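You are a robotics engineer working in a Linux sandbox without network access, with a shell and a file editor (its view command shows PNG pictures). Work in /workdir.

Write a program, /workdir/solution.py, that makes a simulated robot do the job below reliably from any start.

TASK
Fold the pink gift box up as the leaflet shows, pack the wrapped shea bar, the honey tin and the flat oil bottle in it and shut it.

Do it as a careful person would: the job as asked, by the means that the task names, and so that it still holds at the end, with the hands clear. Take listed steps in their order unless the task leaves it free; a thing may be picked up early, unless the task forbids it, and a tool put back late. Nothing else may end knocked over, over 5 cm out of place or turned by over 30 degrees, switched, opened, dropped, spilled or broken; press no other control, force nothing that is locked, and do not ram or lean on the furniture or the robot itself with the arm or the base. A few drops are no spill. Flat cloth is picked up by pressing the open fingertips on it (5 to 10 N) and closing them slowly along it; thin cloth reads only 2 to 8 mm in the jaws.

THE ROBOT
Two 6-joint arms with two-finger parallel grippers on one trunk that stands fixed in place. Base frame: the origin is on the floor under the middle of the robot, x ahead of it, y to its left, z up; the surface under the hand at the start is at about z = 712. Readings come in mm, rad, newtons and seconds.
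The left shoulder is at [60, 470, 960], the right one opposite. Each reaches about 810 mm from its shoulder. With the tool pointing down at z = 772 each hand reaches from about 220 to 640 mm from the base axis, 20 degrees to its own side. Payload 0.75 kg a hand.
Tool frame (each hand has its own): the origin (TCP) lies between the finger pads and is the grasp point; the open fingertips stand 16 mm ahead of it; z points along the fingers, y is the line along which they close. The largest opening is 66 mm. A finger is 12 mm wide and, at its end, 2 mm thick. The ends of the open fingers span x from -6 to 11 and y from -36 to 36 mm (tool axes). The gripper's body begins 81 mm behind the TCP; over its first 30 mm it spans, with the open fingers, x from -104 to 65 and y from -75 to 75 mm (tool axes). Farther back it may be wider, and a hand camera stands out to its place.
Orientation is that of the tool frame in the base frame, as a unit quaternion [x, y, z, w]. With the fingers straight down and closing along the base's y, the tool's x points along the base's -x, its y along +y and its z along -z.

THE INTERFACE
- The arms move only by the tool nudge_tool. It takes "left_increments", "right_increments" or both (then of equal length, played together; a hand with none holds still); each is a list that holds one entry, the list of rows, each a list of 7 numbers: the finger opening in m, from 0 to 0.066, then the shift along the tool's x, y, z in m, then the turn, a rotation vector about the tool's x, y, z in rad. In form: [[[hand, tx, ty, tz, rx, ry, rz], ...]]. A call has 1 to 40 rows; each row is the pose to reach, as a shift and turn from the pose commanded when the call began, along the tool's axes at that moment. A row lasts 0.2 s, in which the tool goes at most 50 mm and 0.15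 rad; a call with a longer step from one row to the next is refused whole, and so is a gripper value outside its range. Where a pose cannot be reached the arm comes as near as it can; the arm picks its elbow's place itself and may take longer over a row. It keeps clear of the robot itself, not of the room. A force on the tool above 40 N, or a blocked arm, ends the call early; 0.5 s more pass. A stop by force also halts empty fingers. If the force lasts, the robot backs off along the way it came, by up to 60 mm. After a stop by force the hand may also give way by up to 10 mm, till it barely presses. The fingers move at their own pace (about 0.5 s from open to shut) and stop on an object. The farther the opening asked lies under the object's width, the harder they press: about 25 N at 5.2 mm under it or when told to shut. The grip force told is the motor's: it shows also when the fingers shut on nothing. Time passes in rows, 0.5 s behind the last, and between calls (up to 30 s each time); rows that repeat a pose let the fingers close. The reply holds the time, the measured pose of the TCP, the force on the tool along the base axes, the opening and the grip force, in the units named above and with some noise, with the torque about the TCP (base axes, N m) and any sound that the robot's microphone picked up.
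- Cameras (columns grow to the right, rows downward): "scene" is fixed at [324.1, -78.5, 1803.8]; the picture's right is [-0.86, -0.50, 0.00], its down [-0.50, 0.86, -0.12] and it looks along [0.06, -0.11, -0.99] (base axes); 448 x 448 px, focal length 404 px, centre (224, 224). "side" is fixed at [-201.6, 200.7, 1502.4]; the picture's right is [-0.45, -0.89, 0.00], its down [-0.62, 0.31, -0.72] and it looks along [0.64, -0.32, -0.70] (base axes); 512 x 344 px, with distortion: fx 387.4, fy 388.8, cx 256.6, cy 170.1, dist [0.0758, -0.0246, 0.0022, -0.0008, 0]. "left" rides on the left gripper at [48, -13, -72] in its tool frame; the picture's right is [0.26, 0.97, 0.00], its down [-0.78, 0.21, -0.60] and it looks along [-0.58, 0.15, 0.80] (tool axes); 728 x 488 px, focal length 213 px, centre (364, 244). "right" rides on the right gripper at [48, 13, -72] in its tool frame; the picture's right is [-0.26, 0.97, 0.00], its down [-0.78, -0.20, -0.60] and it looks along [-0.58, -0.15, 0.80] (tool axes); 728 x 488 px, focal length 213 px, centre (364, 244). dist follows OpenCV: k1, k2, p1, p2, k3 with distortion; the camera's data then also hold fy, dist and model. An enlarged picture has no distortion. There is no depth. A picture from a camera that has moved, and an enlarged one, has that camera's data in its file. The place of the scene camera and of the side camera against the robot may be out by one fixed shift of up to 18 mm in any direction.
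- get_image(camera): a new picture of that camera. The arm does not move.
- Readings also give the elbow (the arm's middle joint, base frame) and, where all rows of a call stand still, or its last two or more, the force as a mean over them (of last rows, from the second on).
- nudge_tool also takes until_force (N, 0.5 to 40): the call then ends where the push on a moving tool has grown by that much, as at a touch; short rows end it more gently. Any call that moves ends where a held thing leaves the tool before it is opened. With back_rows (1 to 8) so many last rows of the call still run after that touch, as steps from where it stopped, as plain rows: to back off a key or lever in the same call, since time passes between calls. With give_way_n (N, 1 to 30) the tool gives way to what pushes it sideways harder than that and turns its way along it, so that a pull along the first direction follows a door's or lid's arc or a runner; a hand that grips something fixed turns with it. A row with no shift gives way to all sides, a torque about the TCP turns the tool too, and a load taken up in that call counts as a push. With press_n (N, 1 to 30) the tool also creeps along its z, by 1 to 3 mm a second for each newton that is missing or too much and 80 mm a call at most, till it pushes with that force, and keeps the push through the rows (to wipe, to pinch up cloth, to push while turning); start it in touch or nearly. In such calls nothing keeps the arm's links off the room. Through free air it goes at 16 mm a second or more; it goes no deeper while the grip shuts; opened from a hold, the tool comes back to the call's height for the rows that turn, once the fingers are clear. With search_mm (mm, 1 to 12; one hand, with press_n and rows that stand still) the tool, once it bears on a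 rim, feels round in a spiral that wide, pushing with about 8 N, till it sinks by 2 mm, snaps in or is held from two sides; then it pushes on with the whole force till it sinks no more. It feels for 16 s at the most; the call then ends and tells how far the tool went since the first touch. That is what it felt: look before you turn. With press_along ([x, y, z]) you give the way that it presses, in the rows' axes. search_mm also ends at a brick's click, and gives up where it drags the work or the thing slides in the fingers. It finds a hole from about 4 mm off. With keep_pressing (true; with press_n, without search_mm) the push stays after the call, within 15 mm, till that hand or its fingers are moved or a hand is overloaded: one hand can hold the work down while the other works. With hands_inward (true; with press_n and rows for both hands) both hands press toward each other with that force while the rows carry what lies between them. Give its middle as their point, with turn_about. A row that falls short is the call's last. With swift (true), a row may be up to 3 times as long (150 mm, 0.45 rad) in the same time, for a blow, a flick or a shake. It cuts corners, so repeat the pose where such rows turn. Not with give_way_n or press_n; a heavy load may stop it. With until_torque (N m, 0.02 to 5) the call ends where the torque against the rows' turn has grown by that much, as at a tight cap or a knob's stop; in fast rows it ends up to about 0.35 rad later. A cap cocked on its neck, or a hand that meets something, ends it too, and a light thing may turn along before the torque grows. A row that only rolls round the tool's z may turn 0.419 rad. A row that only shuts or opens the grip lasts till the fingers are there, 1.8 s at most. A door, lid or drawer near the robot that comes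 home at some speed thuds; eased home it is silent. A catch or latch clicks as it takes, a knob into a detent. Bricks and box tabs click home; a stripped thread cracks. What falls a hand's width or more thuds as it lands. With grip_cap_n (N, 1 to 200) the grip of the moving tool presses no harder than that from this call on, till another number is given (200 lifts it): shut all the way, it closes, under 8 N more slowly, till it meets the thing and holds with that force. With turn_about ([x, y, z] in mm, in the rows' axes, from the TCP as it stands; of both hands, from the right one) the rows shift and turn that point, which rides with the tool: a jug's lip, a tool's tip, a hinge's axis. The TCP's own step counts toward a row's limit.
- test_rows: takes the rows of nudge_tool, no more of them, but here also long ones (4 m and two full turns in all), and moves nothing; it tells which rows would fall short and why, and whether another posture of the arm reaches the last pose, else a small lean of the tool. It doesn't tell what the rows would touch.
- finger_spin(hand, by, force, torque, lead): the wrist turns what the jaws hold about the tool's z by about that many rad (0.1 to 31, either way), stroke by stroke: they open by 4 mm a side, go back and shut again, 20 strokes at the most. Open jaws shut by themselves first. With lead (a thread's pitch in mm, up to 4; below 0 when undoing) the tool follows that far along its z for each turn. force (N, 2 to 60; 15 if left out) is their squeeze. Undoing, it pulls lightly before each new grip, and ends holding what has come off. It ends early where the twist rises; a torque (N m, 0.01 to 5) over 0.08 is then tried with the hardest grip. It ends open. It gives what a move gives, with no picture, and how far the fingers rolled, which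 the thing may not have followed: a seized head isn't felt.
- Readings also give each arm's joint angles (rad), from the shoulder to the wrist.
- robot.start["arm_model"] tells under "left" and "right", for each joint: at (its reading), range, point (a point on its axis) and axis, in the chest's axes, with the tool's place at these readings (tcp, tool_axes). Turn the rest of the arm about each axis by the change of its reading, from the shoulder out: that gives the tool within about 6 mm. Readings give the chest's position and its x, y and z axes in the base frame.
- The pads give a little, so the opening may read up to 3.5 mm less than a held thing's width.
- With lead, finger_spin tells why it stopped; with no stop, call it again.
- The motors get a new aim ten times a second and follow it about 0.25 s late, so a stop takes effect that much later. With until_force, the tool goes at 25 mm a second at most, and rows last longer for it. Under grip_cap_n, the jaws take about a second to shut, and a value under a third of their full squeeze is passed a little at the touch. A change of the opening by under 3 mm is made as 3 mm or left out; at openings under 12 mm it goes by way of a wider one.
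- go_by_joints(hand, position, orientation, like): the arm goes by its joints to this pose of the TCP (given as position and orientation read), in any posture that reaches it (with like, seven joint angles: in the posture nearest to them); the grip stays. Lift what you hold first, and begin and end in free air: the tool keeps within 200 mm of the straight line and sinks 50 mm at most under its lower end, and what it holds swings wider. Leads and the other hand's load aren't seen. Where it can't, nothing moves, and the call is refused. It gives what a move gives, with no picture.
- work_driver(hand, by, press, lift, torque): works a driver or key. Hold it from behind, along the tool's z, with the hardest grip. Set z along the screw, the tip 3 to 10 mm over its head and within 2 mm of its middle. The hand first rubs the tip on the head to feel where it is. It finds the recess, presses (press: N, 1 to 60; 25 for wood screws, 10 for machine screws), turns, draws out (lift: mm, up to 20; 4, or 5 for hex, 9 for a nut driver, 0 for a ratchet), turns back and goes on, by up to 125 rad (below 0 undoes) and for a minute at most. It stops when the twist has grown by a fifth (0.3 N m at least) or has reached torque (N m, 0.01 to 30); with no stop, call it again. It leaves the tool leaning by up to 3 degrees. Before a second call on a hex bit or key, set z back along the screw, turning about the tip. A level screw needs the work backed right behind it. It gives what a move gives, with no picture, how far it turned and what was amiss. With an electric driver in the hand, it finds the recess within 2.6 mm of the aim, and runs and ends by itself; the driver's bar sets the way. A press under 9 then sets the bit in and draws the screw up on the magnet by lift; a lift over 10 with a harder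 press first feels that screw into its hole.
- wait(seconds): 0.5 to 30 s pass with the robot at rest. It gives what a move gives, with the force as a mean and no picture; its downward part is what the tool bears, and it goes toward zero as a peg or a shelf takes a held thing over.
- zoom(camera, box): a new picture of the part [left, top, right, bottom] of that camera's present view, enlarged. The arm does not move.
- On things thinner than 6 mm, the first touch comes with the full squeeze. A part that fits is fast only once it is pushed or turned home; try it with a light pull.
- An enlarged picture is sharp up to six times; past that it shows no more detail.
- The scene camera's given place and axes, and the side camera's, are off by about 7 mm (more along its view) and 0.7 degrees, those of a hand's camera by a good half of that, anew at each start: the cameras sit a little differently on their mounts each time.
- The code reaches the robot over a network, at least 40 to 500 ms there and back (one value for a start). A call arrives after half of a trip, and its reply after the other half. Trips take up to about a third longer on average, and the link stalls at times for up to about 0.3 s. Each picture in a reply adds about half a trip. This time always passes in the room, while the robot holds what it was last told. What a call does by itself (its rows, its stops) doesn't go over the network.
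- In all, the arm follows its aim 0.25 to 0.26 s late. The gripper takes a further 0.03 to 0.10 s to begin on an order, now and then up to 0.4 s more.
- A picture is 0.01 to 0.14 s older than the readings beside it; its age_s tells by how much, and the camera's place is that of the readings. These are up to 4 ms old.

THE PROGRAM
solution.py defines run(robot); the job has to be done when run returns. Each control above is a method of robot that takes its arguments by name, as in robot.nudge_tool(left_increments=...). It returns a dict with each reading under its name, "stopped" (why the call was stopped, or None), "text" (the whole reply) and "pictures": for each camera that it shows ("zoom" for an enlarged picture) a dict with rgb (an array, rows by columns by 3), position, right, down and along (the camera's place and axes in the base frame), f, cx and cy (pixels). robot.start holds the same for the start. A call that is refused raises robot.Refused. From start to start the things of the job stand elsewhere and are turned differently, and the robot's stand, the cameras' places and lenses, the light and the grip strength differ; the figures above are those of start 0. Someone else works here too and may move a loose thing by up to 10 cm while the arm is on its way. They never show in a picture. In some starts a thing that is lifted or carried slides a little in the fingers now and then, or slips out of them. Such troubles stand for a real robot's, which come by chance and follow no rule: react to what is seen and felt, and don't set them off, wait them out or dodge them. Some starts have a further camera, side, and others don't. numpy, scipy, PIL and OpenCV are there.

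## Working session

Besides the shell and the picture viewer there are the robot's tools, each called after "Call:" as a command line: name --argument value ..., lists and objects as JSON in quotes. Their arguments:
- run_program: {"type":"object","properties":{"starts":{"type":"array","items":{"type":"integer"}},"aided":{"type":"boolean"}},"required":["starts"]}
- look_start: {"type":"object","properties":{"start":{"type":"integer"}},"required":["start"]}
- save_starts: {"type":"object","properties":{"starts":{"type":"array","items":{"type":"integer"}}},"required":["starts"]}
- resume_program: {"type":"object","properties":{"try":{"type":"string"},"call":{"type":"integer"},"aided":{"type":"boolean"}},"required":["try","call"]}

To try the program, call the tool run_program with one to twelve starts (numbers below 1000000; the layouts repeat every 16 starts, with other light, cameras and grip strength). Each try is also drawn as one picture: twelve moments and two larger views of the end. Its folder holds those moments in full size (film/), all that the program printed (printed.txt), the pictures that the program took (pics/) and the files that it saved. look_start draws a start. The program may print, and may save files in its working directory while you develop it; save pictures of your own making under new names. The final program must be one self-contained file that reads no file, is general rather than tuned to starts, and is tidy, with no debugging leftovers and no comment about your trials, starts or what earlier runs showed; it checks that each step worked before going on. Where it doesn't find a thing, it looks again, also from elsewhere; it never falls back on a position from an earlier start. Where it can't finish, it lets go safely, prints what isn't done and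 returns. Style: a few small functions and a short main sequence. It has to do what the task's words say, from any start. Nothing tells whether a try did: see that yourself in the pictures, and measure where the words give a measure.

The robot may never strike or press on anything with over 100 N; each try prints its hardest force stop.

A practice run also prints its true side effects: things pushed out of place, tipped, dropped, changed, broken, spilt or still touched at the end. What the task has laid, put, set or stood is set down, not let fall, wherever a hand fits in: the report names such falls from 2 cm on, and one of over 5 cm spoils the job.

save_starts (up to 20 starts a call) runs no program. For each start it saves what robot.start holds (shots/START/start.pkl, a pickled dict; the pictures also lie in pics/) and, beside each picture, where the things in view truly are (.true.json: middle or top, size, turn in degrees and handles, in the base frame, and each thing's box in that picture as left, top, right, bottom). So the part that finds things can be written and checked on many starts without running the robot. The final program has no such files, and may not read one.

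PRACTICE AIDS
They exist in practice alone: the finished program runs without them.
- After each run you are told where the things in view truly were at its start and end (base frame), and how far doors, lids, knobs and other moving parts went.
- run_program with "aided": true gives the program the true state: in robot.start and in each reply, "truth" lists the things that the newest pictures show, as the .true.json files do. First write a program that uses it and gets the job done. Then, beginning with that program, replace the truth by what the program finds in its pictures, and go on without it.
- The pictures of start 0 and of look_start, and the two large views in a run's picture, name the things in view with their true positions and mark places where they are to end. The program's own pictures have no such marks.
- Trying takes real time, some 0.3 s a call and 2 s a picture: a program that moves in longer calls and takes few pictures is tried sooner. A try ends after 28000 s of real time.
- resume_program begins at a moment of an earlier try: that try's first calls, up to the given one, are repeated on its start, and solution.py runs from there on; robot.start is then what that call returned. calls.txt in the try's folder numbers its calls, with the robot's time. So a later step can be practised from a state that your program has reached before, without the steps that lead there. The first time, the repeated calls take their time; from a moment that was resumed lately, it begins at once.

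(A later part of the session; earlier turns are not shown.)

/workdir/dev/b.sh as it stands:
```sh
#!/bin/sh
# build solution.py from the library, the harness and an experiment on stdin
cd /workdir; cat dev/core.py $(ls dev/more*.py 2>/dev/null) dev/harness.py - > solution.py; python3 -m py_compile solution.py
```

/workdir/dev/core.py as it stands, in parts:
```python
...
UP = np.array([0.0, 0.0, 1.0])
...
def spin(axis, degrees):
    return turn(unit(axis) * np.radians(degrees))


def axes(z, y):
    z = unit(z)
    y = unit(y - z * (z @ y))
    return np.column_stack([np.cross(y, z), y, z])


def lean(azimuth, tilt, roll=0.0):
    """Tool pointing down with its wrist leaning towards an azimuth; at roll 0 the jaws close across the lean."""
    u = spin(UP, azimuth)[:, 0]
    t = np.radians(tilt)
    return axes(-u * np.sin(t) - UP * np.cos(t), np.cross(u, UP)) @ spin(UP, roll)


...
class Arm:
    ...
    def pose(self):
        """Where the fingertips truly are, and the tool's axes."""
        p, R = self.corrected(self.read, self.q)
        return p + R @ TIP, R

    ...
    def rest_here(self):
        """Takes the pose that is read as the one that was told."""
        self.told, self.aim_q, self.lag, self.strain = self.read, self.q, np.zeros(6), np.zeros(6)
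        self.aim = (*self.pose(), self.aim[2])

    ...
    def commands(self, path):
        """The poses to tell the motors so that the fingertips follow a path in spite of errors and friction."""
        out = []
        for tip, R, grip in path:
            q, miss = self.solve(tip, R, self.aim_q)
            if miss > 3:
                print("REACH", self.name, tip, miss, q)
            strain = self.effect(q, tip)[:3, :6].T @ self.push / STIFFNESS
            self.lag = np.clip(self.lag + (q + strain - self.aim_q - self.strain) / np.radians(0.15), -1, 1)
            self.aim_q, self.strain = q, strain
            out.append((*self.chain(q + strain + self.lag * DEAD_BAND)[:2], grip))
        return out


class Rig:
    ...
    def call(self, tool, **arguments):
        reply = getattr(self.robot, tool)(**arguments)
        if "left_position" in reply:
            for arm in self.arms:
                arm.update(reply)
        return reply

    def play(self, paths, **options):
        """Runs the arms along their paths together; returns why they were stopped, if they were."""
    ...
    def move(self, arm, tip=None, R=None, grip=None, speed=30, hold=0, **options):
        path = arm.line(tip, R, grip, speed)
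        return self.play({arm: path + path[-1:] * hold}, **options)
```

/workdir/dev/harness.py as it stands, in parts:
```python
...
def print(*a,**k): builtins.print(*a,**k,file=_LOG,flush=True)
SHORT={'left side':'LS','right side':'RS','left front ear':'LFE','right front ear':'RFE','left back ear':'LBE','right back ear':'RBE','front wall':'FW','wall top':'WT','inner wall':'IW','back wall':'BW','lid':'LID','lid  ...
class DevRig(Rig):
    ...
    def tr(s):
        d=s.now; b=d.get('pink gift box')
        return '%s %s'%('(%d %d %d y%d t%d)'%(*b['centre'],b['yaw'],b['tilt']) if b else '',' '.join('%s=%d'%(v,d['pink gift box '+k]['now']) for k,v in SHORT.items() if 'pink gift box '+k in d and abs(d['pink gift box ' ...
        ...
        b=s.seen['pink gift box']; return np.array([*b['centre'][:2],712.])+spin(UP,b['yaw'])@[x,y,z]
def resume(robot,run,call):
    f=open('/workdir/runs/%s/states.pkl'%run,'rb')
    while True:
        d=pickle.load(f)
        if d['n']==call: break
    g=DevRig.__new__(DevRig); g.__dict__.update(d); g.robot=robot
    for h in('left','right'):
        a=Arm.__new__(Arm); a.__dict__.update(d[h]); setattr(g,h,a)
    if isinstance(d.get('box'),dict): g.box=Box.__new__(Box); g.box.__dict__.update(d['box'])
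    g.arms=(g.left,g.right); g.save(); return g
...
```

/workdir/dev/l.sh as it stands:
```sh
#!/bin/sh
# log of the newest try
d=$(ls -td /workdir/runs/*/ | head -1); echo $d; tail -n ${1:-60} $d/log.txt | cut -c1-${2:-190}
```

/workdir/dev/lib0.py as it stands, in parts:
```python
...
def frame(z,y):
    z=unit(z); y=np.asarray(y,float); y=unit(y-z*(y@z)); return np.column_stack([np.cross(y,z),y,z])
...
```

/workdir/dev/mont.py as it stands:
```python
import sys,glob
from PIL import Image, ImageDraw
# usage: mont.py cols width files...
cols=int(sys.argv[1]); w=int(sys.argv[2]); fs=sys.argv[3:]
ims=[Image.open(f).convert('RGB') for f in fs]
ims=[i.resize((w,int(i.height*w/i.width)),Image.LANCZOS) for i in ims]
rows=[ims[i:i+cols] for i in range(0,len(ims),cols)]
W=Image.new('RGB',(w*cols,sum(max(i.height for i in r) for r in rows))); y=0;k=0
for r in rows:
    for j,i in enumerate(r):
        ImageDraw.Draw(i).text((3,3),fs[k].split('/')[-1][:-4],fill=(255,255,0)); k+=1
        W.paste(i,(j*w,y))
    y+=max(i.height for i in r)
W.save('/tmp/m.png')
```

```bash
cd /workdir; dev/l.sh 80
```

```text
/workdir/runs/016_start15/
50 R 101s [110.8  30.  174. ] e [ 20.4  19.3 158. ] F [-3 -2  1] w 0.0 22N (713 -146 714 y168 t0) RS=20 RW=1 
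REACH right [ 622.4 -137.6  728. ] 166.31481548887655 [ 0.6  1.2  0.  -0.2  1.7 -1. ]
REACH right [ 622.4 -137.6  728. ] 166.3148154888766 [ 0.6  1.2  0.  -0.2  1.7 -1. ]
REACH right [ 622.4 -137.6  728. ] 166.3148154888767 [ 0.6  1.2  0.  -0.2  1.7 -1. ]
51 R 103s [110.8  29.7 174. ] e [ 20.5  19.1 158. ] F [0 0 1] w 30.0 0N (713 -146 714 y168 t0) RS=20 RW=1 
REACH right [ 622.4 -137.6  728. ] 166.31481548887652 [ 0.6  1.2  0.  -0.2  1.7 -1. ]
REACH right [ 622.4 -137.6  728. ] 166.3148154888764 [ 0.6  1.2  0.  -0.2  1.7 -1. ]
REACH right [ 622.4 -137.6  728. ] 166.3148154888765 [ 0.6  1.2  0.  -0.2  1.7 -1. ]
52 R 106s [110.8  29.4 173.7] e [ 20.5  18.8 157.7] F [0 0 0] w 0.0 21N (713 -146 714 y168 t0) RS=20 RW=1 
REACH right [ 622.4 -137.6  728. ] 166.3148154888765 [ 0.6  1.2  0.  -0.2  1.7 -1. ]
REACH right [ 623.7 -137.7  728.3] 31.49009355356622 [ 0.6  1.2  0.1 -0.1  1.4 -0.9]
REACH right [ 625.  -137.7  728.4] 100.80459511088571 [ 0.6  1.2  0.1 -0.1  1.5 -1. ]
REACH right [ 626.3 -137.8  728.5] 116.27580920299832 [ 0.5  1.2  0.1 -0.   1.6 -1. ]
REACH right [ 627.6 -137.9  728.4] 125.47701233611693 [ 0.5  1.2  0.1  0.   1.6 -1. ]
REACH right [ 628.9 -137.9  728.3] 134.24912609568537 [ 0.5  1.2  0.1  0.1  1.7 -1. ]
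REACH right [ 630.2 -138.   728. ] 143.86235456777936 [ 0.5  1.2  0.1  0.1  1.7 -1. ]
REACH right [ 631.4 -138.1  727.6] 154.5488977914212 [ 0.5  1.2  0.1  0.1  1.8 -1. ]
REACH right [ 632.6 -138.1  727.1] 166.24075943643982 [ 0.5  1.2  0.1  0.2  1.9 -1. ]
REACH right [ 633.8 -138.2  726.5] 178.79314321292864 [ 0.5  1.2  0.1  0.2  1.9 -1. ]
REACH right [ 634.9 -138.2  725.8] 192.0603178789188 [ 0.4  1.2  0.1  0.2  2.  -1.1]
REACH right [ 634.9 -138.2  725.8] 192.17985639682922 [ 0.4  1.2  0.1  0.2  2.  -1.1]
53 R 110s [163.5  86.9 126.1] e [ 85.5  78.3 112.3] F [ 4  2 -2] w 0.0 20N (713 -146 714 y168 t0) RS=20 RW=1 
REACH right [ 634.9 -138.2  725.8] 192.18245205424137 [ 0.4  1.2  0.1  0.2  2.  -1.1]
REACH right [ 633.8 -138.2  726.5] 178.92703312536122 [ 0.5  1.2  0.1  0.2  1.9 -1. ]
REACH right [ 632.6 -138.1  727.1] 166.30195744629833 [ 0.5  1.2  0.1  0.2  1.9 -1. ]
REACH right [ 631.4 -138.1  727.6] 154.56932696232667 [ 0.5  1.2  0.1  0.1  1.8 -1. ]
REACH right [ 630.2 -138.   728. ] 143.8660190815884 [ 0.5  1.2  0.1  0.1  1.7 -1. ]
REACH right [ 628.9 -137.9  728.3] 134.24894942079152 [ 0.5  1.2  0.1  0.1  1.7 -1. ]
REACH right [ 627.6 -137.9  728.4] 125.47687579689436 [ 0.5  1.2  0.1  0.   1.6 -1. ]
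REACH right [ 626.3 -137.8  728.5] 116.2758045769663 [ 0.5  1.2  0.1 -0.   1.6 -1. ]
REACH right [ 625.  -137.7  728.4] 100.8045951096727 [ 0.6  1.2  0.1 -0.1  1.5 -1. ]
54 R 112s [ 94.7  12.5 131.8] e [  6.9   2.3 115.4] F [-1 -1  1] w 0.0 21N (713 -146 714 y168 t0) RS=20 RW=1 
REACH right [ 625.  -137.7  728.4] 100.80459511026935 [ 0.6  1.2  0.1 -0.1  1.5 -1. ]
REACH right [ 625.  -137.7  728.4] 100.80459511031441 [ 0.6  1.2  0.1 -0.1  1.5 -1. ]
REACH right [ 625.  -137.7  728.4] 100.80459511028621 [ 0.6  1.2  0.1 -0.1  1.5 -1. ]
55 R 114s [ 94.2  12.7 124.6] e [  6.4   2.5 108.2] F [2 1 0] w 30.0 0N (713 -146 714 y168 t0) RS=20 RW=1 
REACH right [ 625.  -137.7  728.4] 100.80459511026278 [ 0.6  1.2  0.1 -0.1  1.5 -1. ]
REACH right [ 625.  -137.7  728.4] 100.80459511029234 [ 0.6  1.2  0.1 -0.1  1.5 -1. ]
REACH right [ 625.  -137.7  728.4] 100.80459511028388 [ 0.6  1.2  0.1 -0.1  1.5 -1. ]
56 R 117s [ 91.9  11.4 138.3] e [  4.1   1.2 121.9] F [-2 -1  1] w 0.0 21N (713 -146 714 y168 t0) RS=20 RW=1 
REACH right [ 625.  -137.7  728.4] 100.80459511026503 [ 0.6  1.2  0.1 -0.1  1.5 -1. ]
REACH right [ 626.3 -137.8  728.5] 116.27580920299887 [ 0.5  1.2  0.1 -0.   1.6 -1. ]
REACH right [ 627.6 -137.9  728.4] 125.47701233612608 [ 0.5  1.2  0.1  0.   1.6 -1. ]
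REACH right [ 628.9 -137.9  728.3] 134.249126095681 [ 0.5  1.2  0.1  0.1  1.7 -1. ]
REACH right [ 630.2 -138.   728. ] 143.86235456777965 [ 0.5  1.2  0.1  0.1  1.7 -1. ]
REACH right [ 631.4 -138.1  727.6] 154.54889779141337 [ 0.5  1.2  0.1  0.1  1.8 -1. ]
REACH right [ 632.6 -138.1  727.1] 166.24075943643788 [ 0.5  1.2  0.1  0.2  1.9 -1. ]
REACH right [ 633.8 -138.2  726.5] 178.79314321292208 [ 0.5  1.2  0.1  0.2  1.9 -1. ]
REACH right [ 634.9 -138.2  725.8] 192.06031787891962 [ 0.4  1.2  0.1  0.2  2.  -1.1]
REACH right [ 635.9 -138.3  725. ] 205.91889907901978 [ 0.4  1.2  0.1  0.2  2.  -1.1]
REACH right [ 636.9 -138.4  724.1] 220.2713286246314 [ 0.4  1.2  0.1  0.3  2.1 -1.1]
REACH right [ 636.9 -138.4  724.1] 220.5539223905501 [ 0.4  1.2  0.1  0.3  2.1 -1.1]
57 R 121s [177.7 104.2 146.6] e [101.7  95.8 134.5] F [-1  0  1] w 0.0 21N (713 -146 714 y168 t0) RS=20 RW=1 
REACH right [ 636.9 -138.4  724.1] 220.56617592794635 [ 0.4  1.2  0.1  0.3  2.1 -1.1]
REACH right [ 635.9 -138.3  725. ] 206.31606348243616 [ 0.4  1.2  0.1  0.2  2.  -1.1]
REACH right [ 634.9 -138.2  725.8] 192.30952822845632 [ 0.4  1.2  0.1  0.2  2.  -1.1]
REACH right [ 633.8 -138.2  726.5] 178.92856619886635 [ 0.5  1.2  0.1  0.2  1.9 -1. ]
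REACH right [ 632.6 -138.1  727.1] 166.3019673195519 [ 0.5  1.2  0.1  0.2  1.9 -1. ]
REACH right [ 631.4 -138.1  727.6] 154.56932698895716 [ 0.5  1.2  0.1  0.1  1.8 -1. ]
REACH right [ 630.2 -138.   728. ] 143.86601908161583 [ 0.5  1.2  0.1  0.1  1.7 -1. ]
REACH right [ 628.9 -137.9  728.3] 134.24894942078828 [ 0.5  1.2  0.1  0.1  1.7 -1. ]
REACH right [ 627.6 -137.9  728.4] 125.47687579689315 [ 0.5  1.2  0.1  0.   1.6 -1. ]
REACH right [ 626.3 -137.8  728.5] 116.27580457696006 [ 0.5  1.2  0.1 -0.   1.6 -1. ]
58 R 124s [100.7  19.  146.4] e [ 14.2   9.  129.9] F [1 0 3] w 0.0 20N (713 -146 714 y168 t0) RS=20 RW=1 
REACH right [ 626.3 -137.8  728.5] 116.27580687613917 [ 0.5  1.2  0.1 -0.   1.6 -1. ]
REACH right [ 626.3 -137.8  728.5] 116.2758068761343 [ 0.5  1.2  0.1 -0.   1.6 -1. ]
REACH right [ 626.3 -137.8  728.5] 116.27580687612557 [ 0.5  1.2  0.1 -0.   1.6 -1. ]
59 R 126s [ 99.4  19.1 146.7] e [ 12.9   9.1 130.2] F [1 0 3] w 30.0 0N (713 -146 714 y168 t0) RS=20 RW=1 
REACH right [ 626.3 -137.8  728.5] 116.27580687613643 [ 0.5  1.2  0.1 -0.   1.6 -1. ]
REACH right [ 626.3 -137.8  728.5] 116.27580687613525 [ 0.5  1.2  0.1 -0.   1.6 -1. ]
REACH right [ 626.3 -137.8  728.5] 116.27580687614159 [ 0.5  1.2  0.1 -0.   1.6 -1. ]
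60 R 129s [ 97.4  16.8 164.8] e [ 10.9   6.8 148.3] F [5 3 7] w 0.0 11N (713 -146 714 y168 t0) RS=20 RW=1 
REACH right [ 626.3 -137.8  728.5] 116.27580687613516 [ 0.5  1.2  0.1 -0.   1.6 -1. ]
REACH right [ 626.3 -137.8  728.5] 116.27580687613134 [ 0.5  1.2  0.1 -0.   1.6 -1. ]
REACH right [ 626.3 -137.8  728.5] 116.27580687613496 [ 0.5  1.2  0.1 -0.   1.6 -1. ]
61 R 132s [ 99.3  18.4 144.5] e [ 12.8   8.4 128. ] F [ 0  0 -2] w 30.0 0N (713 -146 714 y168 t0) RS=20 RW=1 
REACH right [ 626.3 -137.8  748.5] 101.68693984969401 [ 0.5  1.2  0.1 -0.   1.6 -1. ]
REACH right [ 626.3 -137.8  768.5] 87.78952672766532 [ 0.5  1.2  0.1 -0.   1.6 -1. ]
REACH right [ 626.3 -137.8  788.5] 75.53722377895501 [ 0.5  1.2  0.1 -0.   1.6 -1. ]
62 R 134s [116.3  34.8 118.8] e [29.8 24.8 42.3] F [ 2  0 -2] w 30.0 0N (713 -146 714 y168 t0) RS=20 RW=1 
```

```bash
cd /workdir; grep -v REACH runs/016_start15/log.txt | head -16 | cut -c1-170; grep -n REACH runs/016_start15/log.txt | head -3; python3 dev/mont.py 2 600 $(ls runs/016_start15/pics/*right.png | grep -v 000_)
```

```text
34 R 65s [116.5   9.5  68.6] e [ 1.5 -0.5 -1.4] F [ 3  3 -2] w 65.5 0N (440 -84 713 y177 t0) RS=23 FW=0 
35 R 67s [120.2  11.2  51. ] e [-1.1  1.2  0.3] F [0 0 1] w 41.7 0N (440 -84 713 y177 t0) RS=23 FW=0 
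36 R 69s [117.    8.5  25.9] e [-0.7 -2.3  1.4] F [-2 -1  3] w 41.3 0N (452 -90 717 y174 t3) RS=11 FW=0 BW=0 
38 R 71s [125.7   7.5  14.1] e [-0.6 -2.9  1.1] F [-1 -2  2] w 23.0 0N (480 -113 726 y165 t8) RS=10 FW=0 BW=2 LID=0 RW=1 
39 R 74s [127.6   8.2  14.9] e [-5.1 -2.3  1.9] F [-1 -2  4] w 5.5 16N (487 -110 714 y167 t0) RS=17 RW=1 
41 R 77s [128.7   7.4  18.1] e [-0.6 -2.4  2.5] F [-1 -2  1] w 5.1 14N (525 -97 713 y177 t0) RS=20 RW=1 
42 R 79s [136.4   8.8  12.2] e [0. 0. 0.] F [0 0 2] w 0.0 26N (565 -107 714 y175 t0) RS=18 RW=1 stopped in row 5 (right hand): the held thing left the tool; the commanded
43 R 80s [147.3  10.3  12.5] e [-0.2 -0.1  0.3] F [0 2 1] w 29.6 0N (576 -109 714 y174 t0) RS=21 RW=1 
44 R 83s [148.3  10.8  11.5] e [ 0.9  0.4 -0.7] F [0 0 0] w 0.0 25N (576 -109 714 y174 t0) RS=21 RW=1 
45 R 86s [134.7   9.   13.6] e [ 2.6 -0.3 -2.9] F [-5 -4  1] w 0.0 25N (621 -119 714 y172 t0) RS=19 RW=1 
46 R 89s [142.5  11.8   8.2] e [ 3.7  1.1 -6.3] F [ 3  4 -3] w 0.0 26N (665 -130 714 y170 t0) RS=18 RW=1 
47 R 92s [147.4  10.    9.8] e [ 1.4  0.  -4.6] F [3 3 0] w 29.6 0N (672 -132 714 y170 t0) RS=20 RW=1 
48 R 94s [148.5  11.4   9.5] e [ 2.5  1.4 -5. ] F [-2 -1  1] w 0.0 22N (672 -132 714 y170 t0) RS=20 RW=1 
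49 R 98s [154.6  38.6 160.1] e [ 30.5  31.5 144.6] F [ 4  4 -1] w 0.0 22N (713 -146 714 y168 t0) RS=20 RW=1 
50 R 101s [110.8  30.  174. ] e [ 20.4  19.3 158. ] F [-3 -2  1] w 0.0 22N (713 -146 714 y168 t0) RS=20 RW=1 
51 R 103s [110.8  29.7 174. ] e [ 20.5  19.1 158. ] F [0 0 1] w 30.0 0N (713 -146 714 y168 t0) RS=20 RW=1 
14:REACH right [ 582.5 -126.7  728.3] 29.44999416038884 [ 0.6  1.2  0.5 -0.1  1.3 -0.9]
15:REACH right [ 583.8 -126.8  728.4] 160.48513890071104 [ 0.6  1.2  0.  -0.1  1.8 -0.9]
16:REACH right [ 585.1 -126.8  728.5] 99.79925823527611 [ 0.6  1.2  0.  -0.   1.7 -0.9]
```

View /tmp/m.png

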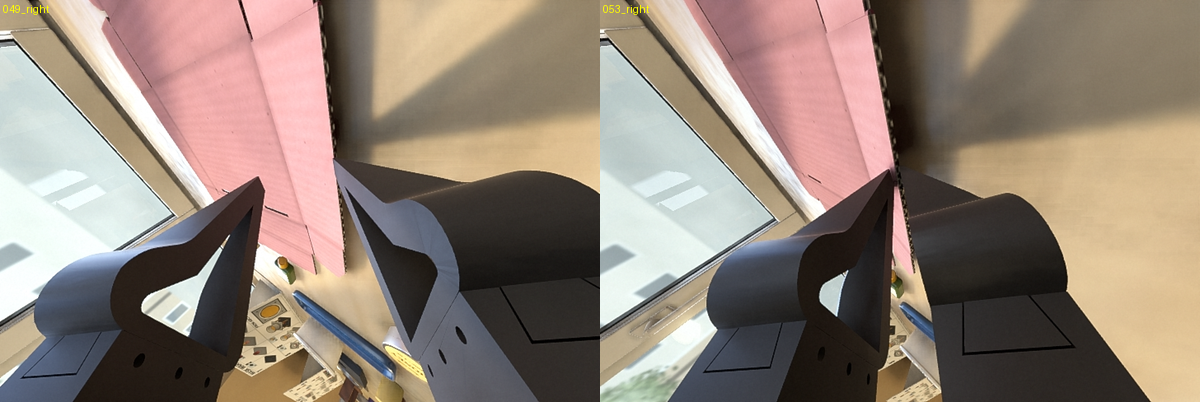

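```bash
cd /workdir; python3 - <<'E'
s=open('dev/core.py').read()
s=s.replace("""            if miss > 3:
                print("REACH", self.name, tip, miss, q)
""","""            if miss > 3:
                raise RuntimeError(f"{self.name} hand cannot reach {tip} by {miss:.0f}: {q}")
""")
open('dev/core.py','w').write(s)
s=open('dev/harness.py').read()
s=s.replace("def resume(robot","""    def frame(s):
        b=s.seen['pink gift box']; o=np.array([*b['centre'][:2],712.]); M=spin(UP,b['yaw'])
        return (lambda x,y,z=0:o+M@[x,y,z]),M[:,0],M[:,1]
    def ang(s,k): return s.seen['pink gift box '+{v:n for n,v in SHORT.items()}[k]]['now']
def resume(robot""")
open('dev/harness.py','w').write(s)
E
dev/b.sh <<'E'
def run(robot):
    g=resume(robot,'014_start15',25); L,R=g.arms
    B,ex,ey=g.frame()
    p,Rn=R.pose(); s=np.sign(Rn[:,1]@ex); piv=R.aim[0]-s*Rn[:,1]*R.width/2
    R0=lean(-92,0)
    def at(th,w,grip=None):
        M=spin(-ey,th)@R0
        return piv+s*M[:,1]*w/2,M,w if grip is None else grip
    R.push=-8*UP
    g.play({R:[at(37,w) for w in(58,62,66,66)]})
    g.play({R:[at(th,66) for th in np.arange(35,-1,-5)]})
    g.play({R:[at(0,w) for w in(62,58,55,55)]})
    g.move(R,grip=0,hold=1); w=R.width
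    for th in(8,16,24,32,40):
        g.play({R:[at(th,R.width-1,0)]*2})
    w=R.width
    g.play({R:[at(40,w) for w in np.linspace(w+4,60,4)]})
    g.play({R:[at(th,60) for th in np.arange(35,-1,-5)]})
    g.play({R:[at(0,w) for w in np.linspace(56,5,12)]})
    g.move(R,grip=0,hold=1)
    g.call('get_image',camera='right')
E
```

```text
(no output)
```

Call:
resume_program --try "014_start15" --call 25 --aided true

```text
start 15: the program ran to its end; ended at 84 s after 14 calls; force stops 0; side effects: kit box is still touched; kit box right side is still touched; picture: runs/017_start15/film.png
truly, at the start (base frame, mm): pink gift box middle [432.0, -93.0, 713.0], turned 178.0 degrees; wrapped shea bar middle [586.0, 116.0, 722.0], turned -154.0 degrees; pink gift box inside top [432.0, -94.0, 715.0], turned 178.0 degrees; honey tin middle [274.0, 125.0, 722.0], turned -2.0 degrees; flat oil bottle middle [470.0, 131.0, 721.0], turned 162.0 degrees; pink gift box right side middle [321.0, -88.0, 713.0], turned to 0.0 degrees (shut 90.0, open 0.0); pink gift box right front ear middle [325.0, 9.0, 713.0], turned to -0.0 degrees (shut 90.0, open 0.0); pink gift box right back ear middle [317.0, -183.0, 713.0], turned to 0.0 degrees (shut 90.0, open 0.0); pink gift box front wall middle [436.0, 3.0, 713.0], turned to -0.0 degrees (shut 90.0, open 0.0); pink gift box back wall middle [428.0, -188.0, 713.0], turned to -0.0 degrees (shut 90.0, open 0.0); pink gift box wall top middle [437.0, 30.0, 713.0], turned to -0.0 degrees (shut 90.0, open 0.0); pink gift box inner wall middle [438.0, 57.0, 713.0], turned to 0.0 degrees (shut 90.0, open 0.0); pink gift box right lid wing middle [324.0, -278.0, 713.0], turned to 0.0 degrees (shut 90.0, open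 0.0); pink gift box left side middle [542.0, -97.0, 713.0], turned to 0.0 degrees (shut 90.0, open 0.0); blue dish middle [396.0, 270.0, 719.0], turned 0.0 degrees; pink gift box lid middle [424.0, -279.0, 713.0], turned to -0.0 degrees (shut 90.0, open 0.0)
truly, at the end (base frame, mm): pink gift box middle [448.0, -81.0, 713.0], turned 178.0 degrees; wrapped shea bar middle [586.0, 116.0, 722.0], turned -154.0 degrees; pink gift box inside top [448.0, -83.0, 715.0], turned 178.0 degrees; honey tin middle [274.0, 125.0, 722.0], turned -2.0 degrees; flat oil bottle middle [470.0, 131.0, 721.0], turned 162.0 degrees; pink gift box right side middle [340.0, -77.0, 724.0], turned to 26.6 degrees (shut 90.0, open 0.0); pink gift box right back ear middle [337.0, -172.0, 724.0], turned to 0.1 degrees (shut 90.0, open 0.0); pink gift box right front ear middle [344.0, 20.0, 724.0], turned to -0.0 degrees (shut 90.0, open 0.0); pink gift box back wall middle [444.0, -177.0, 714.0], turned to 0.2 degrees (shut 90.0, open 0.0); pink gift box front wall middle [452.0, 15.0, 714.0], turned to 0.5 degrees (shut 90.0, open 0.0); pink gift box right lid wing middle [341.0, -267.0, 714.0], turned to 0.1 degrees (shut 90.0, open 0.0); pink gift box wall top middle [453.0, 42.0, 714.0], turned to -0.0 degrees (shut 90.0, open 0.0); pink gift box inner wall middle [454.0, 69.0, 714.0], turned to -0.0 degrees (shut 90.0, open 0.0); pink gift box lid middle [441.0, -267.0, 714.0], turned to -0.2 degrees (shut 90.0, open 0.0); pink gift box left side middle [559.0, -85.0, 714.0], turned to 0.2 degrees (shut 90.0, open 0.0); pink gift box left back ear middle [555.0, -180.0, 714.0], turned to 0.2 degrees (shut 90.0, open 0.0)
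truly, parts that move: pink gift box right side turns from 90 (shut) to 0 (open) degrees: 0 at the start, 0 to 56.5 on the way, 26.6 at the end; pink gift box right front ear turns from 90 (shut) to 0 (open) degrees: -0 at the start, -0 to -0 on the way, -0 at the end; pink gift box right back ear turns from 90 (shut) to 0 (open) degrees: 0 at the start, 0 to 0.1 on the way, 0.1 at the end; pink gift box front wall turns from 90 (shut) to 0 (open) degrees: -0 at the start, -0 to 0.5 on the way, 0.5 at the end; pink gift box back wall turns from 90 (shut) to 0 (open) degrees: -0 at the start, -0 to 0.2 on the way, 0.2 at the end; pink gift box wall top turns from 90 (shut) to 0 (open) degrees: -0 at the start, -0 to -0 on the way, -0 at the end; pink gift box inner wall turns from 90 (shut) to 0 (open) degrees: 0 at the start, 0 to 0 on the way, -0 at the end; pink gift box right lid wing turns from 90 (shut) to 0 (open) degrees: 0 at the start, 0 to 0.1 on the way, 0.1 at the end
```

```bash
cd /workdir; dev/l.sh 30
```

```text
/workdir/runs/017_start15/
26 R 54s [102.4  19.8  25.2] e [-0.6 -1.9  2. ] F [4 1 8] w 64.7 0N (430 -86 713 y178 t0) RS=14 
27 R 56s [109.6  20.1   5. ] e [-0.1 -1.7  1.6] F [2 4 5] w 65.5 0N (430 -86 713 y178 t0) RS=14 
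28 R 59s [104.9  21.2   4.8] e [ 2.8 -0.5  1.5] F [-5 -4 15] w 55.4 5N (428 -86 713 y178 t0) RS=15 
29 R 65s [104.4  20.8   5. ] e [ 2.3 -0.8  1.6] F [-5 -3 14] w 55.0 9N (428 -86 713 y178 t0) RS=15 
30 R 67s [103.6  20.5   9. ] e [ 2.1 -1.2  1.9] F [-3 -5 14] w 53.8 9N (428 -86 713 y178 t0) RS=25 
31 R 69s [102.4  20.1  12.7] e [ 2.4 -1.5  2. ] F [-5 -6 15] w 52.6 8N (428 -86 713 y178 t0) RS=35 
32 R 71s [107.   18.6  15. ] e [ 4.8 -3.2  1.2] F [-4 -1 12] w 43.7 6N (432 -86 713 y178 t0) RS=40 
33 R 72s [104.9  18.2  17.6] e [ 7.1 -4.6  2.9] F [-7 -6 16] w 43.3 10N (433 -85 713 y178 t0) RS=48 
34 R 74s [102.6  19.8  19.9] e [ 6.2 -5.8  2.9] F [-7 -5 16] w 43.3 8N (434 -84 713 y177 t0) RS=56 
35 R 76s [109.   20.2  24.7] e [ 2.9 -6.6  2. ] F [4 4 7] w 58.5 0N (437 -83 713 y177 t0) RS=25 
36 R 78s [115.7  20.9   4.8] e [ 2.4 -3.1  1.4] F [0 3 6] w 59.3 0N (437 -86 713 y177 t0) RS=25 
37 R 82s [107.7  19.9   5.1] e [10.7 -7.5  1.7] F [-7 -3 15] w 40.6 8N (448 -81 713 y178 t0) RS=26 
38 R 83s [107.5  19.8   5.2] e [10.5 -7.6  1.8] F [-7 -2 16] w 40.6 8N (448 -81 713 y178 t0) RS=26 
```

```bash
cd /workdir; dev/b.sh <<'E'
def run(robot):
    g=resume(robot,'014_start15',25); L,R=g.arms
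    B,ex,ey=g.frame()
    p,Rn=R.pose(); s=np.sign(Rn[:,1]@ex); piv=R.aim[0]-s*Rn[:,1]*R.width/2
    R0=lean(-92,0)
    def at(th,w,grip=None):
        M=spin(-ey,th)@R0
        return piv+s*M[:,1]*w/2,M,w if grip is None else grip
    g.play({R:[at(th,R.width-1,0) for th in(40,43,45,45)]})
    R.push=-5*UP
    g.play({R:[at(43,w) for w in(58,62,66,66)]})
    R.push=0*UP
    g.move(R,R.aim[0]+15*UP)
    B,ex,ey=g.frame()
    piv=B(70,20,20); g.move(R,*at(0,66),speed=10)
    piv=B(70,20,3); g.move(R,*at(0,66),speed=5)
    R.push=-15*UP; g.move(R,hold=1)
    g.move(R,grip=0,hold=2); piv=R.aim[0]-s*R0[:,1]*R.width/2
    for th in(8,16,24,32,40,45):
        g.play({R:[at(th,R.width-2,0)]*2})
    w=R.width
    R.push=-5*UP
    g.play({R:[at(45,w) for w in np.linspace(w+4,60,4)]})
    R.push=0*UP
    g.move(R,R.aim[0]+15*UP)
    B,ex,ey=g.frame()
    def face(phi,r,w,off=0):
        d=spin(-ey,phi)@ex; n=spin(-ey,phi)@UP
        return B(86.5,20,1.5)+r*d+off*n, axes(-d,-n*s), w
    g.move(R,*face(90,14,66,-10),speed=10)
    g.call('get_image',camera='right')
    g.move(R,*face(85,14,50,0),speed=10)
    g.move(R,grip=0,hold=2,grip_cap_n=25)
    g.call('get_image',camera='right')
    now=85
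    for top,back in((95,70),(110,80),(125,90),(135,95)):
        g.play({R:[face(a,14,0) for a in np.arange(now,top+1,5)]+[face(top,14,0)]})
        g.play({R:[face(a,14,0) for a in np.arange(top,back-1,-5)]})
        g.move(R,grip=30,hold=2)
        if top<135: g.move(R,grip=0,hold=2); now=back
    g.move(R,R.aim[0]+60*UP)
    g.call('get_image',camera='side')
E
```

```text
(no output)
```

Call:
resume_program --try "014_start15" --call 25 --aided true

```text
start 15: the program crashed; ended at 79 s after 12 calls; force stops 0; side effects: kit box is still touched; kit box right side is still touched; picture: runs/018_start15/film.png
truly, at the start (base frame, mm): pink gift box middle [432.0, -93.0, 713.0], turned 178.0 degrees; wrapped shea bar middle [586.0, 116.0, 722.0], turned -154.0 degrees; pink gift box inside top [432.0, -94.0, 715.0], turned 178.0 degrees; honey tin middle [274.0, 125.0, 722.0], turned -2.0 degrees; flat oil bottle middle [470.0, 131.0, 721.0], turned 162.0 degrees; pink gift box right side middle [321.0, -88.0, 713.0], turned to 0.0 degrees (shut 90.0, open 0.0); pink gift box right front ear middle [325.0, 9.0, 713.0], turned to -0.0 degrees (shut 90.0, open 0.0); pink gift box right back ear middle [317.0, -183.0, 713.0], turned to 0.0 degrees (shut 90.0, open 0.0); pink gift box front wall middle [436.0, 3.0, 713.0], turned to -0.0 degrees (shut 90.0, open 0.0); pink gift box back wall middle [428.0, -188.0, 713.0], turned to -0.0 degrees (shut 90.0, open 0.0); pink gift box wall top middle [437.0, 30.0, 713.0], turned to -0.0 degrees (shut 90.0, open 0.0); pink gift box inner wall middle [438.0, 57.0, 713.0], turned to 0.0 degrees (shut 90.0, open 0.0); pink gift box right lid wing middle [324.0, -278.0, 713.0], turned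 to 0.0 degrees (shut 90.0, open 0.0); pink gift box left side middle [542.0, -97.0, 713.0], turned to 0.0 degrees (shut 90.0, open 0.0); blue dish middle [396.0, 270.0, 719.0], turned 0.0 degrees; pink gift box lid middle [424.0, -279.0, 713.0], turned to -0.0 degrees (shut 90.0, open 0.0)
truly, at the end (base frame, mm): pink gift box middle [433.0, -85.0, 713.0], turned 177.0 degrees; wrapped shea bar middle [586.0, 116.0, 722.0], turned -154.0 degrees; pink gift box inside top [433.0, -86.0, 715.0], turned 177.0 degrees; honey tin middle [274.0, 125.0, 722.0], turned -2.0 degrees; flat oil bottle middle [470.0, 131.0, 721.0], turned 162.0 degrees; pink gift box right side middle [360.0, -81.0, 734.0], turned to 122.5 degrees (shut 90.0, open 0.0); pink gift box right back ear middle [355.0, -177.0, 734.0], turned to 0.1 degrees (shut 90.0, open 0.0); pink gift box back wall middle [429.0, -180.0, 714.0], turned to 0.1 degrees (shut 90.0, open 0.0); pink gift box right front ear middle [364.0, 16.0, 734.0], turned to -0.0 degrees (shut 90.0, open 0.0); pink gift box front wall middle [438.0, 11.0, 714.0], turned to 0.4 degrees (shut 90.0, open 0.0); pink gift box wall top middle [439.0, 38.0, 714.0], turned to -0.0 degrees (shut 90.0, open 0.0); pink gift box right lid wing middle [325.0, -269.0, 714.0], turned to 0.1 degrees (shut 90.0, open 0.0); pink gift box inner wall middle [440.0, 65.0, 714.0], turned to -0.0 degrees (shut 90.0, open 0.0); pink gift box left side middle [544.0, -90.0, 714.0], turned to 0.2 degrees (shut 90.0, open 0.0); pink gift box lid middle [425.0, -271.0, 714.0], turned to -0.1 degrees (shut 90.0, open 0.0); pink gift box left back ear middle [539.0, -185.0, 714.0], turned to 0.3 degrees (shut 90.0, open 0.0)
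truly, parts that move: pink gift box right side turns from 90 (shut) to 0 (open) degrees: 0 at the start, 0 to 122.5 on the way, 122.5 at the end; pink gift box right front ear turns from 90 (shut) to 0 (open) degrees: -0 at the start, -0 to -0 on the way, -0 at the end; pink gift box right back ear turns from 90 (shut) to 0 (open) degrees: 0 at the start, 0 to 0.1 on the way, 0.1 at the end; pink gift box front wall turns from 90 (shut) to 0 (open) degrees: -0 at the start, -0 to 0.4 on the way, 0.4 at the end; pink gift box back wall turns from 90 (shut) to 0 (open) degrees: -0 at the start, -0 to 0.2 on the way, 0.1 at the end; pink gift box wall top turns from 90 (shut) to 0 (open) degrees: -0 at the start, -0 to -0 on the way, -0 at the end; pink gift box inner wall turns from 90 (shut) to 0 (open) degrees: 0 at the start, 0 to 0 on the way, -0 at the end; pink gift box right lid wing turns from 90 (shut) to 0 (open) degrees: 0 at the start, 0 to 0.1 on the way, 0.1 at the end
Traceback (most recent call last):
  File "solution.py", line 288, in run
    g.play({R:[at(th,R.width-2,0)]*2})
    ~~~~~~^^^^^^^^^^^^^^^^^^^^^^^^^^^^
  File "solution.py", line 183, in play
    plans = {arm: arm.commands(path + path[-1:] * (count - len(path))) for arm, path in paths.items()}
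                  ~~~~~~~~~~~~^^^^^^^^^^^^^^^^^^^^^^^^^^^^^^^^^^^^^^^^
  File "solution.py", line 157, in commands
    raise RuntimeError(f"{self.name} hand cannot reach {tip} by {miss:.0f}: {q}")
RuntimeError: right hand cannot reach [ 357.  -103.3  717.6] by 36: [ 0.7  1.2  0.7  0.5  1.8 -0.9]
```

```bash
cd /workdir; dev/l.sh 50
```

```text
/workdir/runs/018_start15/
26 R 54s [97.3 19.5 23.8] e [ 1.8 -2.2  1.6] F [-6 -7 23] w 48.4 8N (430 -86 713 y178 t0) RS=56 
27 R 56s [106.4  17.3  28.2] e [ 2.  -6.4  2.3] F [3 4 5] w 65.1 0N (434 -86 713 y177 t0) RS=25 
28 R 57s [109.3  19.4  38.2] e [ 4.5 -2.4 -2.7] F [ 4  5 -2] w 65.9 0N (434 -86 714 y178 t0) RS=25 
29 R 60s [103.7  19.3  19. ] e [ 0.7 -0.7 -1. ] F [ 2  3 -2] w 65.9 0N (434 -86 714 y178 t0) RS=25 
30 R 62s [102.6  22.9   4.8] e [-0.9  0.1  1.8] F [-2 -3  6] w 65.9 0N (435 -85 713 y177 t0) RS=25 
31 R 63s [101.8  22.    4.4] e [-1.8 -0.8  1.4] F [ 0  1 21] w 65.9 0N (435 -85 713 y177 t0) RS=25 
32 R 69s [97.7 22.1  4.4] e [-4.9 -0.7  1.4] F [ 3  1 21] w 58.5 9N (434 -85 713 y177 t0) RS=25 
33 R 71s [96.7 21.9  8.2] e [-4.6 -0.9  1.3] F [-1 -3 19] w 56.6 9N (434 -85 713 y177 t0) RS=37 
34 R 73s [94.8 21.7 12.4] e [-4.8 -1.   1.9] F [-2 -4 20] w 54.2 8N (434 -85 713 y177 t0) RS=49 
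35 R 75s [95.3 21.5 15.4] e [-1.9 -1.2  1.8] F [-3 -4 21] w 48.0 6N (434 -85 713 y177 t0) RS=59 
36 R 77s [94.1 21.4 15.7] e [ 1.3 -2.2  0.6] F [-4 -4 22] w 38.2 3N (434 -84 713 y177 t0) RS=75 
37 R 78s [85.6 20.   9.2] e [-1.6 -2.5 -5.5] F [-1 -1 12] w 9.4 0N (434 -85 713 y177 t0) RS=116 
```

```bash
cd /workdir; dev/b.sh <<'E'
def run(robot):
    g=resume(robot,'018_start15',37); L,R=g.arms
    B,ex,ey=g.frame()
    R.rest_here(); R.push=0*UP
    s=np.sign(R.aim[1][:,1]@ex)
    def face(phi,r,w,off=0):
        d=spin(-ey,phi)@ex; n=spin(-ey,phi)@UP
        return B(86.5,20,1.5)+r*d+off*n, axes(-d,-n*s), w
    g.move(R,*face(115,16,40),speed=10)
    g.move(R,*face(100,16,50),speed=10)
    g.move(R,*face(90,16,50),speed=10)
    g.call('wait',seconds=10); print(g.tr())
    g.move(R,grip=0,hold=2,grip_cap_n=25)
    g.call('get_image',camera='right')
    now=90
    for top,back,t in((120,85,0),(120,85,10),(120,85,30),(130,90,0),(130,90,10)):
        g.play({R:[face(a,16,0) for a in np.arange(now,top+1,5)]+[face(top,16,0)]})
        if t: g.call('wait',seconds=t); print(g.tr())
        g.play({R:[face(a,16,0) for a in np.arange(top,back-1,-5)]})
        g.move(R,grip=40,hold=2)
        g.move(R,grip=0,hold=2); now=back
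    g.move(R,grip=40,hold=2)
    g.move(R,R.aim[0]+60*UP)
    g.call('get_image',camera='side')
E
```

```text
(no output)
```

Call:
resume_program --try "018_start15" --call 37 --aided true

```text
start 15: the program ran to its end; ended at 207 s after 32 calls; force stops 0; side effects: none; picture: runs/019_start15/film.png
truly, at the start (base frame, mm): pink gift box middle [432.0, -93.0, 713.0], turned 178.0 degrees; wrapped shea bar middle [586.0, 116.0, 722.0], turned -154.0 degrees; pink gift box inside top [432.0, -94.0, 715.0], turned 178.0 degrees; honey tin middle [274.0, 125.0, 722.0], turned -2.0 degrees; flat oil bottle middle [470.0, 131.0, 721.0], turned 162.0 degrees; pink gift box right side middle [321.0, -88.0, 713.0], turned to 0.0 degrees (shut 90.0, open 0.0); pink gift box right front ear middle [325.0, 9.0, 713.0], turned to -0.0 degrees (shut 90.0, open 0.0); pink gift box right back ear middle [317.0, -183.0, 713.0], turned to 0.0 degrees (shut 90.0, open 0.0); pink gift box front wall middle [436.0, 3.0, 713.0], turned to -0.0 degrees (shut 90.0, open 0.0); pink gift box back wall middle [428.0, -188.0, 713.0], turned to -0.0 degrees (shut 90.0, open 0.0); pink gift box wall top middle [437.0, 30.0, 713.0], turned to -0.0 degrees (shut 90.0, open 0.0); pink gift box inner wall middle [438.0, 57.0, 713.0], turned to 0.0 degrees (shut 90.0, open 0.0); pink gift box right lid wing middle [324.0, -278.0, 713.0], turned to 0.0 degrees (shut 90.0, open 0.0); pink gift box left side middle [542.0, -97.0, 713.0], turned to 0.0 degrees (shut 90.0, open 0.0); blue dish middle [396.0, 270.0, 719.0], turned 0.0 degrees; pink gift box lid middle [424.0, -279.0, 713.0], turned to -0.0 degrees (shut 90.0, open 0.0)
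truly, at the end (base frame, mm): pink gift box middle [434.0, -87.0, 713.0], turned 177.0 degrees; wrapped shea bar middle [586.0, 116.0, 722.0], turned -154.0 degrees; pink gift box inside top [434.0, -89.0, 715.0], turned 177.0 degrees; honey tin middle [274.0, 125.0, 722.0], turned -2.0 degrees; flat oil bottle middle [470.0, 131.0, 721.0], turned 162.0 degrees; pink gift box right side middle [342.0, -81.0, 737.0], turned to 76.4 degrees (shut 90.0, open 0.0); pink gift box right back ear middle [336.0, -177.0, 737.0], turned to 0.0 degrees (shut 90.0, open 0.0); pink gift box right front ear middle [348.0, 16.0, 737.0], turned to -0.0 degrees (shut 90.0, open 0.0); pink gift box back wall middle [428.0, -182.0, 713.0], turned to -0.0 degrees (shut 90.0, open 0.0); pink gift box front wall middle [439.0, 9.0, 714.0], turned to 0.1 degrees (shut 90.0, open 0.0); pink gift box wall top middle [441.0, 36.0, 714.0], turned to -0.1 degrees (shut 90.0, open 0.0); pink gift box right lid wing middle [323.0, -270.0, 714.0], turned to 0.1 degrees (shut 90.0, open 0.0); pink gift box lid middle [423.0, -273.0, 714.0], turned to 0.0 degrees (shut 90.0, open 0.0); pink gift box inner wall middle [443.0, 63.0, 714.0], turned to -0.1 degrees (shut 90.0, open 0.0); pink gift box left side middle [544.0, -93.0, 714.0], turned to 0.6 degrees (shut 90.0, open 0.0); pink gift box left back ear middle [539.0, -188.0, 714.0], turned to 0.2 degrees (shut 90.0, open 0.0)
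truly, parts that move: pink gift box right side turns from 90 (shut) to 0 (open) degrees: 0 at the start, 0 to 128.9 on the way, 76.4 at the end; pink gift box right front ear turns from 90 (shut) to 0 (open) degrees: -0 at the start, -0 to -0 on the way, -0 at the end; pink gift box right back ear turns from 90 (shut) to 0 (open) degrees: 0 at the start, 0 to 0.1 on the way, 0 at the end; pink gift box front wall turns from 90 (shut) to 0 (open) degrees: -0 at the start, -0 to 0.8 on the way, 0.1 at the end; pink gift box back wall turns from 90 (shut) to 0 (open) degrees: -0 at the start, -0.1 to 0.3 on the way, -0 at the end; pink gift box wall top turns from 90 (shut) to 0 (open) degrees: -0 at the start, -0.1 to -0 on the way, -0.1 at the end; pink gift box inner wall turns from 90 (shut) to 0 (open) degrees: 0 at the start, -0.1 to 0 on the way, -0.1 at the end; pink gift box right lid wing turns from 90 (shut) to 0 (open) degrees: 0 at the start, 0 to 0.1 on the way, 0.1 at the end
```

```bash
cd /workdir; dev/l.sh 50
```

```text
/workdir/runs/019_start15/
38 R 80s [99.8 20.3 13.9] e [13.3 -4.  -2.1] F [-2  1 12] w 38.2 0N (441 -81 713 y177 t0) RS=64 FW=0 
39 R 82s [107.2  20.1   9.5] e [ 8.6 -3.7 -7.8] F [-1  4  6] w 49.5 0N (449 -82 713 y177 t0) RS=63 
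40 R 83s [106.7  21.6   4.9] e [  3.    4.7 -12.6] F [3 5 1] w 50.3 0N (451 -89 713 y177 t0) RS=63 
(451 -90 713 y177 t0) RS=63
42 R 97s [86.  21.3  5. ] e [  3.1   7.5 -12.5] F [0 0 1] w 2.0 28N (430 -91 714 y177 t0) RS=89 
44 R 100s [86.7 20.7  5.8] e [ 7.2  1.7 -9.6] F [-6 -4 12] w 2.0 28N (435 -86 713 y177 t0) RS=114 
45 R 103s [86.3 21.7  5.8] e [ -0.5   5.2 -11.7] F [2 2 2] w 2.0 28N (433 -90 713 y176 t0) RS=84 
46 R 105s [87.4 22.9  4.4] e [  0.5   6.4 -13.1] F [2 2 1] w 39.8 0N (433 -90 713 y176 t0) RS=63 
47 R 108s [86.7 23.   4.7] e [  1.8   6.6 -12.8] F [0 1 0] w 2.0 33N (431 -90 714 y176 t0) RS=84 
48 R 110s [85.7 22.6  5.6] e [ 6.2  1.6 -9.7] F [-5 -3  9] w 2.0 33N (435 -84 713 y177 t0) LS=0 RS=113 
(436 -84 713 y177 t0) LS=0 RS=115
50 R 124s [86.9 23.9  5.9] e [  0.1   6.4 -11.5] F [3 3 2] w 2.0 33N (433 -89 713 y176 t0) LS=0 RS=84 
51 R 126s [86.4 22.3  6. ] e [  0.3   6.4 -11.5] F [0 0 0] w 39.8 0N (432 -89 713 y177 t0) LS=0 RS=63 
52 R 129s [86.6 22.2  6.1] e [ -0.6   6.3 -11.4] F [0 1 2] w 2.0 23N (433 -89 714 y177 t0) LS=0 RS=84 
53 R 132s [85.  22.7  5.8] e [ 6.5  2.7 -9.5] F [-6 -6 11] w 2.0 22N (434 -85 713 y177 t0) LS=0 RS=117 
(436 -85 713 y177 t0) LS=0 RS=118
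55 R 165s [87.3 22.   6.3] e [ -0.8   5.  -11.2] F [2 3 2] w 2.0 23N (434 -88 713 y177 t0) LS=0 RS=84 
56 R 168s [87.3 21.9  6.3] e [ -0.7   4.9 -11.2] F [-1  0  0] w 40.2 0N (434 -88 713 y177 t0) LS=0 RS=65 
57 R 170s [86.3 23.4  6.2] e [ -1.4   4.9 -11.3] F [1 1 0] w 2.0 30N (434 -88 714 y176 t0) LS=0 RS=84 
58 R 174s [85.1 21.9  6.2] e [ 6.9  0.8 -7.6] F [-7 -5 12] w 2.0 30N (436 -84 713 y177 t0) LS=0 RS=126 
59 R 176s [86.9 21.8  6.5] e [  0.2   4.8 -11. ] F [4 2 2] w 2.0 29N (434 -88 714 y177 t0) LS=0 RS=89 
60 R 179s [86.  21.8  6.5] e [  0.3   4.9 -11. ] F [-1  0 -1] w 39.8 0N (433 -88 713 y177 t0) LS=0 RS=69 
61 R 181s [86.7 22.6  6.6] e [  0.1   4.6 -10.9] F [1 0 0] w 2.0 33N (434 -87 714 y177 t0) LS=0 RS=88 
62 R 184s [84.5 23.1  6.1] e [ 8.3  2.1 -7.7] F [-7 -5 12] w 2.0 33N (434 -84 713 y177 t0) LS=0 RS=128 
(435 -84 713 y177 t0) LS=0 RS=128
64 R 198s [86.5 22.5  7.3] e [ -0.1   4.5 -10.2] F [3 3 3] w 2.0 33N (434 -87 714 y177 t0) LS=0 RS=89 
65 R 200s [86.9 22.5  7.3] e [  0.3   4.5 -10.2] F [1 0 0] w 39.8 0N (434 -87 713 y177 t0) LS=0 RS=76 
66 R 203s [86.6 22.4  7.3] e [  0.    4.4 -10.2] F [-1  0  1] w 2.0 33N (434 -87 714 y177 t0) LS=0 RS=88 
67 R 205s [86.6 22.4  7.3] e [  0.    4.4 -10.2] F [-1  0  0] w 39.8 0N (434 -87 713 y177 t0) LS=0 RS=76 
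68 R 206s [89.4 24.6 61.3] e [  2.8   6.6 -16.2] F [ 1  0 -1] w 39.8 0N (434 -87 713 y177 t0) LS=0 RS=76 
```

```bash
cd /workdir; ls runs/002_start0/pics runs/003_start15/pics pics | head -60
```

```text
pics:

runs/002_start0/pics:
000_left.json
000_left.png
000_right.json
000_right.png
000_scene.json
000_scene.png
000_side.json
000_side.png
001_zoom.json
001_zoom.png
002_zoom.json
002_zoom.png
003_zoom.json
003_zoom.png
004_zoom.json
004_zoom.png
005_zoom.json
005_zoom.png
006_zoom.json
006_zoom.png
007_zoom.json
007_zoom.png
008_zoom.json
008_zoom.png

runs/003_start15/pics:
000_left.json
000_left.png
000_right.json
000_right.png
000_scene.json
000_scene.png
000_side.json
000_side.png
004_zoom.json
004_zoom.png
005_zoom.json
005_zoom.png
006_zoom.json
006_zoom.png
007_zoom.json
007_zoom.png
008_zoom.json
008_zoom.png
009_zoom.json
009_zoom.png
010_zoom.json
010_zoom.png
014_zoom.json
014_zoom.png
018_zoom.json
018_zoom.png
021_zoom.json
021_zoom.png
023_zoom.json
023_zoom.png
026_zoom.json
```

```bash
cd /workdir; python3 dev/mont.py 4 330 runs/002_start0/pics/00[1-8]_zoom.png
```

```text
(no output)
```

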